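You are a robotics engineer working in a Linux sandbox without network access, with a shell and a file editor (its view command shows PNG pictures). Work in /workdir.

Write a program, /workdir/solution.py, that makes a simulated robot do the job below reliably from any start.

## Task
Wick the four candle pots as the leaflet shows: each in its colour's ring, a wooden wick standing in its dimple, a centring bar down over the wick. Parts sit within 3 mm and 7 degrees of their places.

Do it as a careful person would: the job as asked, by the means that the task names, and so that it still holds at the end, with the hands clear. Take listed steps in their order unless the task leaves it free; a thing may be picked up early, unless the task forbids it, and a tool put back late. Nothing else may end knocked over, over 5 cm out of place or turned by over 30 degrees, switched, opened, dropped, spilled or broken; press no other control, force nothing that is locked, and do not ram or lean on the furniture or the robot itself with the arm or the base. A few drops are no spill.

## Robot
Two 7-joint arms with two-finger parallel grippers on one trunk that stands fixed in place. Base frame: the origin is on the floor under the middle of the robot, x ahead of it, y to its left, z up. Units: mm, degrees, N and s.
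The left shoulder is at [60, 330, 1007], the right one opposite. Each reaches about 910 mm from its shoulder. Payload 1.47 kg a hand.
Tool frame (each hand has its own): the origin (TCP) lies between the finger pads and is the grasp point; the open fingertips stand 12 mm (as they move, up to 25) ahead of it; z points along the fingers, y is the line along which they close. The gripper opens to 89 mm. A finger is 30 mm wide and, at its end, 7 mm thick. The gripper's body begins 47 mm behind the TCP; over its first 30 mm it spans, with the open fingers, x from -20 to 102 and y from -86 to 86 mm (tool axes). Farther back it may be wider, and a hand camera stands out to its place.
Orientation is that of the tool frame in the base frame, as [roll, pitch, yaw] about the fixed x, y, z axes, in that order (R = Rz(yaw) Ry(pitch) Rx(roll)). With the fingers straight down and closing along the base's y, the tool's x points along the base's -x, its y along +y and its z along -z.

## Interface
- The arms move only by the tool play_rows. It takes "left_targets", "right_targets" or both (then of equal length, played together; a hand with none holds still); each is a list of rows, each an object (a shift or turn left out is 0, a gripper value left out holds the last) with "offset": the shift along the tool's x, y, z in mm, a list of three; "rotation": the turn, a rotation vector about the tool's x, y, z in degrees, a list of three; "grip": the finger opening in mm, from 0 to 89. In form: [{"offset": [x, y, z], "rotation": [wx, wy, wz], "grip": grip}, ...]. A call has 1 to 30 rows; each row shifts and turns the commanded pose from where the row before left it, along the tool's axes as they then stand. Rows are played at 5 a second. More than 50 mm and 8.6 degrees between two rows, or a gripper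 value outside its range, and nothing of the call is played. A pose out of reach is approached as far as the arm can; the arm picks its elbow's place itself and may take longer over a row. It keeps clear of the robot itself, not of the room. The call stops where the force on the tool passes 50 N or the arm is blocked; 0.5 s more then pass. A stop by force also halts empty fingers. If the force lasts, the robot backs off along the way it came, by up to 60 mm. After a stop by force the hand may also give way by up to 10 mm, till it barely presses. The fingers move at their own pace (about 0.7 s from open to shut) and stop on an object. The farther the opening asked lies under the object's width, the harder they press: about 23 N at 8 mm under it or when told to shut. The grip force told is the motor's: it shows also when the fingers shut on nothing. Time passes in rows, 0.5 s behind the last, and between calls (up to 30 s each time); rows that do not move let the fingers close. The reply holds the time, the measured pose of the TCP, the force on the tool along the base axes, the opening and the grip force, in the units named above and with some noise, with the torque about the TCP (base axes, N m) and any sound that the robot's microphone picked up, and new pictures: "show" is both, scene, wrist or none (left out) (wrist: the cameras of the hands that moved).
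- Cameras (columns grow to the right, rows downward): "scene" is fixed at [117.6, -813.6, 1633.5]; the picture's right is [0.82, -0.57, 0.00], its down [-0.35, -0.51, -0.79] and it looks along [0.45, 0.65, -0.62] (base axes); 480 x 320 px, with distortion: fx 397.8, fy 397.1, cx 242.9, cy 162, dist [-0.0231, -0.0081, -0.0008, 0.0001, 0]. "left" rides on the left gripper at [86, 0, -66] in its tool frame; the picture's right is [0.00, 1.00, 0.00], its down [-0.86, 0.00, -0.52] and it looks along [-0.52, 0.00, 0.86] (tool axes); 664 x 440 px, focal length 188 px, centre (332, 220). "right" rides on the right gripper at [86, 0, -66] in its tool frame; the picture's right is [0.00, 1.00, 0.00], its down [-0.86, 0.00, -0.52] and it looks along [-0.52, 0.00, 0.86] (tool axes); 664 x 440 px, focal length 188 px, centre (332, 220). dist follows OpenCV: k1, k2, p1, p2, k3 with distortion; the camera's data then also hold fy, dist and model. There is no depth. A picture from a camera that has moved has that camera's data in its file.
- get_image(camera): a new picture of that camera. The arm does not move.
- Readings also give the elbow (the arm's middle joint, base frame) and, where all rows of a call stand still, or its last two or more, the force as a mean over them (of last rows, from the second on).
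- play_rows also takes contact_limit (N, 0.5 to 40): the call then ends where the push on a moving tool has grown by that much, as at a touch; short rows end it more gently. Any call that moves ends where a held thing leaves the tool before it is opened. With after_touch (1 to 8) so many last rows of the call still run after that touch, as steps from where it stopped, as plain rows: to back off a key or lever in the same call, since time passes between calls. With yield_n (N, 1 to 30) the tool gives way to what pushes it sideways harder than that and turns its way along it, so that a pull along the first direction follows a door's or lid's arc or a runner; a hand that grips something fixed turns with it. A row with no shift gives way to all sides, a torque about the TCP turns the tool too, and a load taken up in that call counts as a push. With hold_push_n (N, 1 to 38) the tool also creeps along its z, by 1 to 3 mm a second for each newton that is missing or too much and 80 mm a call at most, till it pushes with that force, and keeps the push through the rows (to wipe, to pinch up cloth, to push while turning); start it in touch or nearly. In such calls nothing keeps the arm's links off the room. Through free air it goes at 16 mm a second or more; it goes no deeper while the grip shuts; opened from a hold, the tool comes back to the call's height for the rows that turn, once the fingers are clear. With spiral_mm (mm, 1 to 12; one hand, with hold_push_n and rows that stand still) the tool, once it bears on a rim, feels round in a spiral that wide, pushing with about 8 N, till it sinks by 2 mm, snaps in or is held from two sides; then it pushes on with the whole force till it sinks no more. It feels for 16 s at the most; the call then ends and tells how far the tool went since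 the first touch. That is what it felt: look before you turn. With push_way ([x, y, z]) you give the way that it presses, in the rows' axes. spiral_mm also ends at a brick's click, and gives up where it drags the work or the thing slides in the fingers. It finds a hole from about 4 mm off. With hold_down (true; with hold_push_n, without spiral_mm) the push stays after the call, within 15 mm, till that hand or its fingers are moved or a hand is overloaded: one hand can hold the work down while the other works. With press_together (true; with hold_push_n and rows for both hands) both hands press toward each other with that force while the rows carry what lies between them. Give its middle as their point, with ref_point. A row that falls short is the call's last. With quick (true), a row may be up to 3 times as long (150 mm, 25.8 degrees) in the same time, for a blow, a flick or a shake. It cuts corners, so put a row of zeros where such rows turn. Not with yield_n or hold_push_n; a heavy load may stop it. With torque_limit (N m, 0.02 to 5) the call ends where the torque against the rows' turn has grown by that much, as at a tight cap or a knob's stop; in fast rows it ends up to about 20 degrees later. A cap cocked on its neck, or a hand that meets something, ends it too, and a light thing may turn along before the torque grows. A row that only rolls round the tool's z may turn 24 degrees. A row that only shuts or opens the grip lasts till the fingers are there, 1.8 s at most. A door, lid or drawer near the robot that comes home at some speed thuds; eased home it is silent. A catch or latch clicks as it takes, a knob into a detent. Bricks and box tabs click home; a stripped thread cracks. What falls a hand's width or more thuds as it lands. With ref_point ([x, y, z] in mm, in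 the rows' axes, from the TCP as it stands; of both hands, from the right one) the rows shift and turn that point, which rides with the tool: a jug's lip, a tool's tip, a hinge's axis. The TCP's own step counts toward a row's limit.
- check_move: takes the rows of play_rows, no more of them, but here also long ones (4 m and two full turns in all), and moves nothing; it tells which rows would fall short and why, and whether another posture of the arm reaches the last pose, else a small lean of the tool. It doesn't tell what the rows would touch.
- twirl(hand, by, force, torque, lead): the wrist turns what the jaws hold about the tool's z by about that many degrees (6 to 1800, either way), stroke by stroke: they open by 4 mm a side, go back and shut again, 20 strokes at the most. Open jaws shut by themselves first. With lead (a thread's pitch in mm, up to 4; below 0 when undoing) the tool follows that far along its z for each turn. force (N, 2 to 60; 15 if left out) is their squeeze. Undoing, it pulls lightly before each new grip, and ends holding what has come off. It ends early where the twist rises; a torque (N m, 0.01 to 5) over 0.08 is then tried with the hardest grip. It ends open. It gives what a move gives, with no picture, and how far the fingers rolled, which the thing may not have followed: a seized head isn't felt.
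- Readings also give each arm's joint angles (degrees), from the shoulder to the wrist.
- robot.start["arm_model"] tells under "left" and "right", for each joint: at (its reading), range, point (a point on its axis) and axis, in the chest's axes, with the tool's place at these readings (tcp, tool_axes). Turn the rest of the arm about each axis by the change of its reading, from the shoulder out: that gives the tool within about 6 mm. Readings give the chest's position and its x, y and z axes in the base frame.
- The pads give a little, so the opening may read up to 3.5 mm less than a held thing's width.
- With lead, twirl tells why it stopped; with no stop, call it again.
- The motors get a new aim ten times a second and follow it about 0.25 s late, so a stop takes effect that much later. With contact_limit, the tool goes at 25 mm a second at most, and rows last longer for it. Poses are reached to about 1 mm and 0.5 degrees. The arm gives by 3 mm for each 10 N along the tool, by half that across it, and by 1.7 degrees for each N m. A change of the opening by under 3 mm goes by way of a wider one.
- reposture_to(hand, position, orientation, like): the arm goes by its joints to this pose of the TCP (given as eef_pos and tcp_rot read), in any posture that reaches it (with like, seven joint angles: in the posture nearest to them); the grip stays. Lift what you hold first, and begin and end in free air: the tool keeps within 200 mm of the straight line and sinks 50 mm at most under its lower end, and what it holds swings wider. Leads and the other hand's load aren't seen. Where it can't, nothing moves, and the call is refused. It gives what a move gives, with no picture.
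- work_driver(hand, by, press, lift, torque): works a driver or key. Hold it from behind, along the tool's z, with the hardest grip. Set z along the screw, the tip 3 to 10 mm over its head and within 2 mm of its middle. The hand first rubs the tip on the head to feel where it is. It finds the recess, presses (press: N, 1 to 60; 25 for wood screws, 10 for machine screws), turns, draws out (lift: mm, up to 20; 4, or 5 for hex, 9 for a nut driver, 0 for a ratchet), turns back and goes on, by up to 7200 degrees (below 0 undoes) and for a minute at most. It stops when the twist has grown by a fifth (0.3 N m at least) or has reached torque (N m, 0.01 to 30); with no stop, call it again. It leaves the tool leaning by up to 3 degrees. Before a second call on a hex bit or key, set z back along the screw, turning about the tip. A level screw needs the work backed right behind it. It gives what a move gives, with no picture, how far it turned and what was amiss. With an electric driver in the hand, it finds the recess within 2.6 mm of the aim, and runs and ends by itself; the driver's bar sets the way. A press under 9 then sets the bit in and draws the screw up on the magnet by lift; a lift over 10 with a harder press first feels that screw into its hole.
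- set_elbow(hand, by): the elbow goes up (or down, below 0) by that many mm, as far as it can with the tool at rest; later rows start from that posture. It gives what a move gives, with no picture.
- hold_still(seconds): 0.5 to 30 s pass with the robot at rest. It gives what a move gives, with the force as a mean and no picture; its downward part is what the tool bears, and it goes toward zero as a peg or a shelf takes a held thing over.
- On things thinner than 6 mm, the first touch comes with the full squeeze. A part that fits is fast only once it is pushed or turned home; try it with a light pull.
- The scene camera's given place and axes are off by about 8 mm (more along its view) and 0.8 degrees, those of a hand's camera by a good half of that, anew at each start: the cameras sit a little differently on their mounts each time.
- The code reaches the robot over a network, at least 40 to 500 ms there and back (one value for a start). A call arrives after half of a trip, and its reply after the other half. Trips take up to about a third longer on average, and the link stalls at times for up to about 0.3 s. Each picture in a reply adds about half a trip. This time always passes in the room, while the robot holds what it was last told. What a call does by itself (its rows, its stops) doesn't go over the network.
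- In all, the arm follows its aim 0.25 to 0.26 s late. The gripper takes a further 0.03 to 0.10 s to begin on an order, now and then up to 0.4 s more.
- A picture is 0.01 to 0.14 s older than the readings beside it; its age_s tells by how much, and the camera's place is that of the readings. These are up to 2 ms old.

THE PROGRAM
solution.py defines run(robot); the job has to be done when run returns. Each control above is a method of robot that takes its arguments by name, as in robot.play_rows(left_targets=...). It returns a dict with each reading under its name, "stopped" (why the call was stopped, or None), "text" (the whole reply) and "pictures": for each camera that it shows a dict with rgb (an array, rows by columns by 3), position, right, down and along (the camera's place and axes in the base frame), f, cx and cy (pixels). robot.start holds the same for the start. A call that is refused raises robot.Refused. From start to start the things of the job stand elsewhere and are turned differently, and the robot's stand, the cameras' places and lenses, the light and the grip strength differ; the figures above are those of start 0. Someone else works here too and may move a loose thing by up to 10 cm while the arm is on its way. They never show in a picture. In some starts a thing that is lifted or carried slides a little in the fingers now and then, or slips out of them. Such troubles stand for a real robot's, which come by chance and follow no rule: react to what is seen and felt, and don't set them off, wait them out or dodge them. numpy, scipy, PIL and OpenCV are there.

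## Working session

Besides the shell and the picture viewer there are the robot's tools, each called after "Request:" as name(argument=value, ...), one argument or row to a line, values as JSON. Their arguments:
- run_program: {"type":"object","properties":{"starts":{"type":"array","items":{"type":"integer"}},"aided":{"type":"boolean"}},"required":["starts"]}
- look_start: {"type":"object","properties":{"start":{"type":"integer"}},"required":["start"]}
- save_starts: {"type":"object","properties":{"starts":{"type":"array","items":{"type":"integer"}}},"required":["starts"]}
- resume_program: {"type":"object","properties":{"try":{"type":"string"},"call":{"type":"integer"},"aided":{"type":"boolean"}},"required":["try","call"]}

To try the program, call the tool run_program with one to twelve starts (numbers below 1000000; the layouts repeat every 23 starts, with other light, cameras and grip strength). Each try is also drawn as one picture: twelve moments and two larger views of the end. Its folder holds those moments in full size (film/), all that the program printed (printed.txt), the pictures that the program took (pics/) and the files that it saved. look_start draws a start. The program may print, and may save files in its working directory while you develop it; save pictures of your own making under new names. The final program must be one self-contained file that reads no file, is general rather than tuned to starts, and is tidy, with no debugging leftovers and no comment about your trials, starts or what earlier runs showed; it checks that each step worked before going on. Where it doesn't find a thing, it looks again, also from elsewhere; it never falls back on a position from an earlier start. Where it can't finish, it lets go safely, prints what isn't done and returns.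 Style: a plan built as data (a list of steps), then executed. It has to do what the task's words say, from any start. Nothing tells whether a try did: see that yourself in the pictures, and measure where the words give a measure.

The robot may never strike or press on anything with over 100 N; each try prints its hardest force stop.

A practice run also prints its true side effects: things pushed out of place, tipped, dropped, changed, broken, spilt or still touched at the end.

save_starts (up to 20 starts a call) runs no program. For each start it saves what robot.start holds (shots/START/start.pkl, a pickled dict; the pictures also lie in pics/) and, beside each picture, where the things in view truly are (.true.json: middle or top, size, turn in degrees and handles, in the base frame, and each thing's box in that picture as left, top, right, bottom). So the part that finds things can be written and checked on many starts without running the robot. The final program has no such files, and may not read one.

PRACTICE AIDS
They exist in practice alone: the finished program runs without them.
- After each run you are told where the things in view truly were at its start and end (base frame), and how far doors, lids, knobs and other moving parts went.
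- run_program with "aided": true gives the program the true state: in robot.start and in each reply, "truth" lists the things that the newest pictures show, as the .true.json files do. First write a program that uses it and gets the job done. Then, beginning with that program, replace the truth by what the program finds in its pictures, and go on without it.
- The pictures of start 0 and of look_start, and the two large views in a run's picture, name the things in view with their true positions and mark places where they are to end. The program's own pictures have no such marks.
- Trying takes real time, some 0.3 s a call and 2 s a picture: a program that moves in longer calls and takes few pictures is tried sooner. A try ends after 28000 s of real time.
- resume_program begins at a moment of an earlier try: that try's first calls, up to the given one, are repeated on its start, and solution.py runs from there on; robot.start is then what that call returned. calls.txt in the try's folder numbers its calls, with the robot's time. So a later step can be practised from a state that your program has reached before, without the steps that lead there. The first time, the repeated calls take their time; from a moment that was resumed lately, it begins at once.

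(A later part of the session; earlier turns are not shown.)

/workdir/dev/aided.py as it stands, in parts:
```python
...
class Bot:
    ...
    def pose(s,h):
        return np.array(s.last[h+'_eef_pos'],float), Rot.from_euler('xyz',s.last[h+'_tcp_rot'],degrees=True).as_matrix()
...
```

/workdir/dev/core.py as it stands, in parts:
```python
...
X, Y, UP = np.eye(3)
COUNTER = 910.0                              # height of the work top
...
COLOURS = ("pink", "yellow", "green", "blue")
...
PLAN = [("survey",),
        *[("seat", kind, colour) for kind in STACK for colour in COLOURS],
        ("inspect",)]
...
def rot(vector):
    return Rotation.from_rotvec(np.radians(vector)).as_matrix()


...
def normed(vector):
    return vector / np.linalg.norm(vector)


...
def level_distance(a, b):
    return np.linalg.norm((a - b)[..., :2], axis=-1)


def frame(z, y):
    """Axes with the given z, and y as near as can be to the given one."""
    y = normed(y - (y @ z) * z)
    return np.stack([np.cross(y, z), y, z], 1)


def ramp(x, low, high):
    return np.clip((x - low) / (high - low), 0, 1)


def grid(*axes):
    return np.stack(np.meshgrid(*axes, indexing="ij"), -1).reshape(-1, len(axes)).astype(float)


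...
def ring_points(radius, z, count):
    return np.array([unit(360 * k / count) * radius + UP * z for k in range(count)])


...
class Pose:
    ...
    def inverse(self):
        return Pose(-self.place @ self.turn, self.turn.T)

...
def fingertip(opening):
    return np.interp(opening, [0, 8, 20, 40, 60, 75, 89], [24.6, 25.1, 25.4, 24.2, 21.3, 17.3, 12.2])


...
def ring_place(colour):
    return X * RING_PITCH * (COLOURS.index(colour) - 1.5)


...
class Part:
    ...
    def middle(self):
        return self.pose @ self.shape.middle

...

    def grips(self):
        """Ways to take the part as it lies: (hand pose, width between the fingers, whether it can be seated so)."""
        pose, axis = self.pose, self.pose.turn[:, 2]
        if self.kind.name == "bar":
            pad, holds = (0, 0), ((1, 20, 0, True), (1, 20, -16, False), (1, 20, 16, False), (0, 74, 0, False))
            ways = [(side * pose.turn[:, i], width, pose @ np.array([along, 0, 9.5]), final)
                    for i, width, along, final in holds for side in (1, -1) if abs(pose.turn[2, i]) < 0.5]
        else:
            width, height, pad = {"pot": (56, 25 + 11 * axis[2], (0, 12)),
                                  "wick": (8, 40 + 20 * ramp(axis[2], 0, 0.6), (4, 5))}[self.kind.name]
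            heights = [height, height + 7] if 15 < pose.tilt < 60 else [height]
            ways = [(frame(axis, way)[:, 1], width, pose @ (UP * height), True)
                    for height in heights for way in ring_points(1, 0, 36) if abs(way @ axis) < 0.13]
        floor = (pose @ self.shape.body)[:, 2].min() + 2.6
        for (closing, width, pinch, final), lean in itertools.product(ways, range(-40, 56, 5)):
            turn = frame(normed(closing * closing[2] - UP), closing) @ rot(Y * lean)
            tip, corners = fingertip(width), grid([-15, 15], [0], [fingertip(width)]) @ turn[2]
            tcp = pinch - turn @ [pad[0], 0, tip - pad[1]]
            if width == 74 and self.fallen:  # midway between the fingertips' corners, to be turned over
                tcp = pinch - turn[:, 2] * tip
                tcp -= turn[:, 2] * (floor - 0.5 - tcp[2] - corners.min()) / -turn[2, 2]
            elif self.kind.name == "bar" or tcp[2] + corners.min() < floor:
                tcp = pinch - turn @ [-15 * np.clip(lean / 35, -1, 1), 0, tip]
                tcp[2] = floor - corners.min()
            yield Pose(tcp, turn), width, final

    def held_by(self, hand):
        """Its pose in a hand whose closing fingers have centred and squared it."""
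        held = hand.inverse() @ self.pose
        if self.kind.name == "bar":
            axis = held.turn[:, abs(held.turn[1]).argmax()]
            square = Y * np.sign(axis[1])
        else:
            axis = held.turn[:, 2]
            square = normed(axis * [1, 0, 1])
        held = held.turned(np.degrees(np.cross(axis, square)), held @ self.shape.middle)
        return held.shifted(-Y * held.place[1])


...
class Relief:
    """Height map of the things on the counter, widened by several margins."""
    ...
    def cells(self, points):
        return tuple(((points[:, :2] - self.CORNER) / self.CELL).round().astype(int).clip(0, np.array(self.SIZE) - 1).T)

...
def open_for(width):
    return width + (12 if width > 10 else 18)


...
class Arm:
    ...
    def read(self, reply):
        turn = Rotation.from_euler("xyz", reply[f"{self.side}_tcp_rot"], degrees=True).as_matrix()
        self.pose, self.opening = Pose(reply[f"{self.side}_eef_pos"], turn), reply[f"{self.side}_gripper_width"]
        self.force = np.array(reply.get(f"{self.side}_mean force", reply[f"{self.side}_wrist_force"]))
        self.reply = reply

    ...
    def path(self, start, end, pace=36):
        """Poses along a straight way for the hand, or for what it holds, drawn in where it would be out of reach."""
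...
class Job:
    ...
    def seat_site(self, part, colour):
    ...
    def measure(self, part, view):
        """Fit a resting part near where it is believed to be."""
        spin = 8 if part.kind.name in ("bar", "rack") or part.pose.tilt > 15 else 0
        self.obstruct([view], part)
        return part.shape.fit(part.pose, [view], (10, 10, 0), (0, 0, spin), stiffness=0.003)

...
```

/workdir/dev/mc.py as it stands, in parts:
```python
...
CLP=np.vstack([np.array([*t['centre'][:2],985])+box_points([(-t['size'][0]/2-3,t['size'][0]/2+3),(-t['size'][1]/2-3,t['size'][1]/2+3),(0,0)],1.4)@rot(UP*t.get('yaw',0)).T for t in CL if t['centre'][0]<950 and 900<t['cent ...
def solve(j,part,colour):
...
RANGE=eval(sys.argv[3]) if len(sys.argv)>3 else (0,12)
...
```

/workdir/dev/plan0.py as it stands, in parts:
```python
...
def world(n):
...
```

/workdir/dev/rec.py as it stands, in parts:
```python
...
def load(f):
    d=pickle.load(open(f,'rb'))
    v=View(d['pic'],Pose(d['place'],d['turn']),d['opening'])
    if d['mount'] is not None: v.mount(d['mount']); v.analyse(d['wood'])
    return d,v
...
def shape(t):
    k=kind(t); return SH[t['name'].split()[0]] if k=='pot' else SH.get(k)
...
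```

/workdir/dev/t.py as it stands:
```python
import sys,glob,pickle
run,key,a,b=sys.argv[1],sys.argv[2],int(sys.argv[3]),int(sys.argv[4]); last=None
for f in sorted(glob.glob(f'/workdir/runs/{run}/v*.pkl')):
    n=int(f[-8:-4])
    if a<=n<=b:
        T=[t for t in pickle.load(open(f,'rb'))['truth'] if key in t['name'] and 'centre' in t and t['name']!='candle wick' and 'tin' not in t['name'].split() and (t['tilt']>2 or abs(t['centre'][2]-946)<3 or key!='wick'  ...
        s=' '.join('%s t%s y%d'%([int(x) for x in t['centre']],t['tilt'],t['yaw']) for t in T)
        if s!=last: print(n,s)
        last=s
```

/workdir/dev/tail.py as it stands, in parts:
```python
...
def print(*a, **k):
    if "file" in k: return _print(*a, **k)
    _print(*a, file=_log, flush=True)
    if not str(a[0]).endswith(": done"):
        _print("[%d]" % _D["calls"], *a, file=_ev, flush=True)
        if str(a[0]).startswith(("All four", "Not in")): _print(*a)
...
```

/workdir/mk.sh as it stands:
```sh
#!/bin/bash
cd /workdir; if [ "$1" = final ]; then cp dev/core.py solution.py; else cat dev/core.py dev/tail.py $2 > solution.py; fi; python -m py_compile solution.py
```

```bash
cd /workdir && cat dev/plan0.py; python dev/t.py 013_start1 'wooden wick' 150 400 | tail -3 | cut -c1-200;  python dev/t.py 013_start3 'wooden wick' 150 500 | tail -3 | cut -c1-200; python dev/t.py 013_start1 'centring' 400 900 | tail -4 | cut -c1-200; python - <<'E'
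import pickle,glob
for r in ('013_start1','013_start3'):
    f=sorted(glob.glob(f'/workdir/runs/{r}/v*.pkl'))[60]
    for t in pickle.load(open(f,'rb'))['truth']:
        if 'rack' in t['name'] or 'wooden wick' in t['name']: print(r,f[-8:],{k:v for k,v in t.items() if k!='box'})
E
```

```text
import sys; sys.path.insert(0,'/workdir/dev')
import pickle, time, json
from core import *
from reach import layout
np.set_printoptions(suppress=True,precision=0)
class R:
    Refused=KeyError
    def __init__(s,n): s.start=pickle.load(open(f'/workdir/shots/{n}/start.pkl','rb'))
def world(n):
    j=Job(R(n)); T=layout(n)
    for t in T:
        nm=t['name']
        k='rack' if 'rack' in nm else 'wick' if nm=='wooden wick' else 'bar' if 'bar' in nm else nm.split()[0]+' pot' if 'candle pot' in nm else None
        if not k: continue
        p=[p for p in [j.rack]+j.parts if p.name==k and p.pose is None]
        if not p: continue
        pl=np.array([*t['centre'][:2],910.])+(5*unit(t['yaw']+90) if k=='rack' else 0); p[0].pose=Pose(pl,rot(UP*t['yaw'])); p[0].doubted=False
    return j,T
lean=lambda P: np.degrees(np.arcsin(P.turn[2,0]))
CL=[t for t in pickle.load(open('/workdir/runs/008_start2/p065_final.pkl','rb'))['truth'] if 'size' in t and 'foot_top_z' in t and not any(k in t['name'] for k in('pot','wooden wick','bar','rack'))]
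if __name__=='__main__':
  print([(t['name'],t['centre'],t['size']) for t in CL])
  for n in map(int,sys.argv[1:]):
    j,T=world(n); out=''; t0=time.time()
    for _,kind,colour in PLAN[1:-1]:
        ring=j.rack.pose@ring_place(colour)
        c=[p for p in j.parts if p.kind.name==kind and p.colour in(None,colour) and p not in j.seated.values() and p.pose]
        if not c: out+=' ?'; j.seated[kind,colour]=Part(kind,wick_shape()); continue
        part=min(c,key=lambda p:level_distance(p.middle,ring))
        for i in range(3):
            try: g,s=j.choose(part,colour)
            except Setback: out+=' NONE%s'%part.pose.place[:2]; break
            held=part.held_by(g.pose); r=best_release(g.arm,part,held,g.width,s,j.relief_at(s,part))
            for P in (g.pose,r.pose,r.entry):
                pts=P@hand_points(open_for(g.width))
                for t in CL:
                    d=abs((pts-t['centre'])@rot(UP*t.get('yaw',0)))-np.array(t['size'])/2
                    dd=np.linalg.norm(np.maximum(d,0),axis=1).min()
                    if dd<25: out+=' !%s %.0f'%(t['name'][:8],dd)
            if not s.seat or g.merit<4 or r.merit<3: out+=' %s%s%s(%.0f/%.0f m%.0f>%.0f/%.0f r%.0f m%.0f)'%(kind[0],'' if g.arm is j.right else 'L','' if s.seat else 'RELAY%d'%g.width,g.arm.heading(g.pose.turn),lean(g.pose),g.merit,g.arm.heading(r.pose.turn),g.arm.heading(r.entry.turn),(r.pose@held).tilt,r.merit)
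            part.pose=r.pose@held
            if s.seat: part.pose=Pose(s.place,j.rack.pose.turn); break
        j.seated[kind,colour]=part
    print(n,out,round(time.time()-t0))
247 [706, -115, 963] t0 y-114 [721, -37, 963] t0 y-89 [645, -151, 926] t83 y-89 [570, -255, 966] t0 y-101
250 [706, -115, 963] t0 y-114 [721, -37, 963] t0 y-89 [645, -151, 926] t83 y-89 [693, -193, 1033] t1 y-101
263 [706, -115, 963] t0 y-114 [721, -37, 963] t0 y-89 [645, -151, 926] t83 y-89 [689, -194, 963] t0 y-100
349 [706, -179, 963] t0 y-111 [691, -20, 963] t0 y-74 [699, -100, 963] t0 y-72 [647, -221, 925] t85 y-110
443 [706, -179, 963] t0 y-111 [692, -21, 963] t0 y-75 [699, -100, 963] t0 y-72 [647, -221, 925] t85 y-110
473 [706, -179, 963] t0 y-111 [692, -21, 963] t0 y-75 [699, -100, 963] t1 y-72 [646, -222, 925] t85 y-97
488 [559, 111, 917] t180 y-40 [553, 180, 917] t0 y23
503 [559, 111, 917] t180 y-40 [553, 181, 936] t1 y23
507 [559, 111, 917] t180 y-40 [691, -193, 1026] t1 y79
521 [559, 111, 917] t180 y-40
013_start1 0235.pkl {'name': 'pouring rack', 'centre': [693.0, -153.0, 920.0], 'size': [330.0, 94.0, 21.0], 'yaw': -101.0, 'tilt': 0, 'foot_top_z': [910.0, 931.0]}
013_start1 0235.pkl {'name': 'wooden wick', 'centre': [706.0, -115.0, 963.0], 'size': [24.0, 24.0, 72.0], 'yaw': -114.0, 'tilt': 0, 'foot_top_z': [927.0, 999.0]}
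013_start1 0235.pkl {'name': 'wooden wick', 'centre': [721.0, -37.0, 963.0], 'size': [24.0, 24.0, 72.0], 'yaw': -89.0, 'tilt': 0, 'foot_top_z': [927.0, 999.0]}
013_start1 0235.pkl {'name': 'wooden wick', 'centre': [645.0, -151.0, 926.0], 'size': [24.0, 24.0, 72.0], 'yaw': -89.0, 'tilt': 83, 'foot_top_z': [907.0, 945.0]}
013_start1 0235.pkl {'name': 'wooden wick', 'centre': [569.0, -256.0, 946.0], 'size': [24.0, 24.0, 72.0], 'yaw': -102.0, 'tilt': 0, 'foot_top_z': [910.0, 982.0]}
013_start3 0230.pkl {'name': 'pouring rack', 'centre': [698.0, -140.0, 920.0], 'size': [330.0, 94.0, 21.0], 'yaw': -85.0, 'tilt': 0, 'foot_top_z': [910.0, 931.0]}
013_start3 0230.pkl {'name': 'wooden wick', 'centre': [535.0, -13.0, 946.0], 'size': [24.0, 24.0, 72.0], 'yaw': -111.0, 'tilt': 0, 'foot_top_z': [910.0, 982.0]}
013_start3 0230.pkl {'name': 'wooden wick', 'centre': [691.0, -20.0, 963.0], 'size': [24.0, 24.0, 72.0], 'yaw': -74.0, 'tilt': 0, 'foot_top_z': [927.0, 999.0]}
013_start3 0230.pkl {'name': 'wooden wick', 'centre': [653.0, -106.0, 958.0], 'size': [24.0, 24.0, 72.0], 'yaw': -72.0, 'tilt': 0, 'foot_top_z': [922.0, 994.0]}
013_start3 0230.pkl {'name': 'wooden wick', 'centre': [646.0, -221.0, 925.0], 'size': [24.0, 24.0, 72.0], 'yaw': -117.0, 'tilt': 85, 'foot_top_z': [905.0, 945.0]}
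```

```bash
cd /workdir && cat > dev/mc2.py <<'E'
# fallen parts settled on the true height map (rack, pots), then planned
import sys; sys.path.insert(0,'/workdir/dev')
from mc import *
def settle(j,part,turn,at):
    H=np.full(Relief.SIZE,COUNTER,'f'); rel=Relief([])
    for p in [j.rack]+j.parts:
        if p is not part and p.pose: pts=p.pose@p.shape.body; np.maximum.at(H,rel.cells(pts),pts[:,2])
    H=cv2.morphologyEx(H,cv2.MORPH_CLOSE,np.ones((2,2)))
    body=part.shape.body[::3]; com={'wick':UP*26,'pot':UP*22,'bar':UP*8}[part.kind.name]
    best=None
    long=turn[:,0] if part.kind.name=='bar' else turn[:,2]
    ax=np.cross(UP,long); ax=ax/np.linalg.norm(ax) if np.linalg.norm(ax)>.1 else X
    for a in range(-24,25,1):
        T=rot(ax*a)@turn; pts=(body-com)@T.T+[*at,0]
        z=(H[rel.cells(pts)]-pts[:,2]).max()
        if best is None or z<best[0]-1e-6: best=(z,a,Pose(np.array([*at,z])-T@com,T))
    return best
def trial2(seed):
    rng=np.random.default_rng(seed); n=seed%23
    j,T=world(n); j.clutter=CLP; k=rng.integers(*RANGE)
    for i,(_,kind,colour) in enumerate(PLAN[1:-1]):
        ring=j.rack.pose@ring_place(colour)
        c=[p for p in j.parts if p.kind.name==kind and p.colour in(None,colour) and p not in j.seated.values() and p.pose]
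        if not c: return []
        part=min(c,key=lambda p:level_distance(p.middle,ring))
        if i==k:
            p0=part.pose
            for _ in range(200):
                at=p0.place+(ring-p0.place)*rng.uniform(0,1)+rng.normal(size=3)*30
                rests=part.kind.rests[kind=='wick':]
                z,a,part.pose=settle(j,part,rot(UP*rng.uniform(0,360))@rests[rng.integers(len(rests))][0],at[:2])
                if 490<part.middle[0]<840 and abs(a)<24 and z<{'wick':940,'bar':940,'pot':960}[kind]: break
            r=j.rack.pose.inverse()@part.middle
            desc='s%d %s %s rack%s tilt%.0f yaw%.0f'%(seed,kind,part.middle,r[:2],part.pose.tilt,np.degrees(np.arctan2(*part.pose.turn[1::-1,2 if part.pose.tilt>45 and kind!='bar' else 0])))
            # the others of its kind are seated first
            if kind!='pot':
                rest=[p for p in c if p is not part]
                for col,p in zip([x for x in COLOURS if (kind,x) not in j.seated],rest):
                    p.pose=Pose(j.seat_site(p,col).place,j.rack.pose.turn); j.seated[kind,col]=p
                colour=[x for x in COLOURS if (kind,x) not in j.seated][0]
            return [(kind,desc,*solve(j,part,colour))]
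        part.pose=Pose(j.seat_site(part,colour).place,j.rack.pose.turn); j.seated[kind,colour]=part
    return []
if __name__=='__main__':
    seeds=eval(sys.argv[2]); seeds=range(seeds) if type(seeds)==int else seeds
    with Pool() as P: R=[x for r in P.map(trial2,seeds,1) for x in r]
    for k in ('pot','wick','bar'):
        L=[r for r in R if r[0]==k]
        if L: print(k,len(L),'failed',sum(not r[3] for r in L),'relays',sum(r[2].count('RELAY') for r in L),'left',sum(' L' in r[2] for r in L))
    for r in R:
        if not r[3] or len(sys.argv)>4: print(r[1],r[2][:150])
E
time OMP_NUM_THREADS=1 python dev/mc2.py fall 80 4,8
```

```text
wick 80 failed 19 relays 76 left 1
s7 wick [ 736. -271.  929.] rack[112. -44.] tilt97 yaw134  NONE
s8 wick [ 621. -190.  933.] rack[ 58. -33.] tilt75 yaw-39  NONE
s13 wick [ 631. -260.  918.] rack[ 96. -61.] tilt96 yaw-77  NONE
s18 wick [ 646. -235.  932.] rack[105. -36.] tilt74 yaw45  NONE
s23 wick [607. -83. 923.] rack[-77. -62.] tilt105 yaw127  NONE
s27 wick [614. -76. 929.] rack[-86. -47.] tilt79 yaw-35  NONE
s28 wick [ 700. -213.  935.] rack[ 57. -28.] tilt90 yaw-61  NONE
s33 wick [ 658. -215.  935.] rack[ 57. -29.] tilt90 yaw-93  NONE
s34 wick [739.  -7. 918.] rack[-130.   64.] tilt96 yaw104  NONE
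s35 wick [645.  14. 920.] rack[-186.  -14.] tilt100 yaw-180  NONE
s37 wick [599. -14. 925.] rack[-141.  -72.] tilt86 yaw-18  NONE
s47 wick [ 635. -120.  924.] rack[-22. -68.] tilt86 yaw-65  NONE
s51 wick [ 629. -100.  922.] rack[-68. -73.] tilt103 yaw-102  NONE
s57 wick [609. -72. 923.] rack[-78. -71.] tilt105 yaw-112  NONE
s63 wick [ 652. -147.  927.] rack[-13. -52.] tilt103 yaw-118  NONE
s69 wick [586. -12. 923.] rack[-151.  -65.] tilt88 yaw103  NONE
s76 wick [ 694. -187.  929.] rack[ 17. -44.] tilt110 yaw-112  NONE
s77 wick [694. -71. 929.] rack[-61.  40.] tilt110 yaw-40  NONE
s78 wick [ 622. -138.  923.] rack[-40. -62.] tilt105 yaw126  NONE
real	2m3.468s
user	3m54.763s
sys	0m7.835s
```

```bash
cd /workdir && python - <<'E'
s=open('dev/core.py').read()
old=s[s.index('    def grips(self):'):s.index('    def held_by(self, hand):')]
new='''    def pinches(self):
        """Where to pinch the part as it lies: (closing line, width, point, whether it can be seated so)."""
        pose, axis = self.pose, self.pose.turn[:, 2]
        if self.kind.name == "bar":
            holds = (1, 20, 0, True), (1, 20, -16, False), (1, 20, 16, False), (0, 74, 0, False)
            return [(side * pose.turn[:, i], width, pose @ np.array([along, 0, 9.5]), final)
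                    for i, width, along, final in holds for side in (1, -1) if abs(pose.turn[2, i]) < 0.5]
        width, height = (56, 25 + 11 * axis[2]) if self.kind.name == "pot" else (8, 40 + 20 * ramp(axis[2], 0, 0.6))
        holds = [(height, 0, True)] + [(height + 7, 0, True)] * (15 < pose.tilt < 60)
        if self.kind.name == "wick" and self.fallen:
            holds += [(height, roll, False) for height in (19, 28, 40, 52, 62) for roll in (0, -15, 15, -30, 30)]
        return [(rot(axis * roll) @ frame(axis, way)[:, 1], width, pose @ (UP * height), final)
                for height, roll, final in holds for way in ring_points(1, 0, 36) if abs(way @ axis) < 0.13]

    def grips(self):
        """Ways to take the part as it lies: (hand pose, width between the fingers, whether it can be seated so)."""
        pad = {"pot": (0, 12), "wick": (4, 5), "bar": (0, 0)}[self.kind.name]
        floor = (self.pose @ self.shape.body)[:, 2].min() + 2.6
        for (closing, width, pinch, final), lean in itertools.product(self.pinches(), range(-40, 56, 5)):
            turn = frame(normed(closing * closing[2] - UP), closing) @ rot(Y * lean)
            tip, corners = fingertip(width), grid([-15, 15], [0], [fingertip(width)]) @ turn[2]
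            tcp = pinch - turn @ [pad[0], 0, tip - pad[1]]
            if width == 74 and self.fallen:  # midway between the fingertips' corners, to be turned over
                tcp = pinch - turn[:, 2] * tip
                tcp -= turn[:, 2] * (floor - 0.5 - tcp[2] - corners.min()) / -turn[2, 2]
            elif self.kind.name == "bar" or tcp[2] + corners.min() < floor:
                tcp = pinch - turn @ [-15 * np.clip(lean / 35, -1, 1), 0, tip]
                tcp[2] = floor - corners.min()
            yield Pose(tcp, turn), width, final

'''
open('dev/core.py','w').write(s.replace(old,new))
E
time OMP_NUM_THREADS=1 python dev/mc2.py fall "[7,8,13,18,23,27,28,33,34,35,37,47,51,57,63,69,76,77,78]" 4,8 v
```

```text
multiprocessing.pool.RemoteTraceback: 
"""
Traceback (most recent call last):
  File "/workdir/dev/mc2.py", line 41, in trial2
    return [(kind,desc,*solve(j,part,colour))]
                        ~~~~~^^^^^^^^^^^^^^^
  File "/workdir/dev/mc.py", line 10, in solve
    try: g,s=j.choose(part,colour)
             ~~~~~~~~^^^^^^^^^^^^^
  File "/workdir/dev/core.py", line 924, in choose
    grips = {arm: self.ranked_grips(arm, part) for arm in (self.right, self.left)}
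                  ~~~~~~~~~~~~~~~~~^^^^^^^^^^^
  File "/workdir/dev/core.py", line 912, in ranked_grips
    for pose, width, final in part.grips():
                              ~~~~~~~~~~^^
  File "/workdir/dev/core.py", line 505, in grips
    for (closing, width, pinch, final), lean in itertools.product(self.pinches(), range(-40, 56, 5)):
                                                                  ~~~~~~~~~~~~^^
  File "/workdir/dev/core.py", line 495, in pinches
    holds = [(height, 0, True)] + [(height + 7, 0, True)] * (15 < pose.tilt < 60)
                                  ~~~~~~~~~~~~~~~~~~~~~~~~^~~~~~~~~~~~~~~~~~~~~~~
TypeError: can't multiply sequence by non-int of type 'numpy.bool'
"""

The above exception was the direct cause of the following exception:

Traceback (most recent call last):
  File "/workdir/dev/mc2.py", line 46, in <module>
    with Pool() as P: R=[x for r in P.map(trial2,seeds,1) for x in r]
                                    ~~~~~^^^^^^^^^^^^^^^^
TypeError: can't multiply sequence by non-int of type 'numpy.bool'

real	0m4.699s
user	0m6.901s
sys	0m0.850s
```

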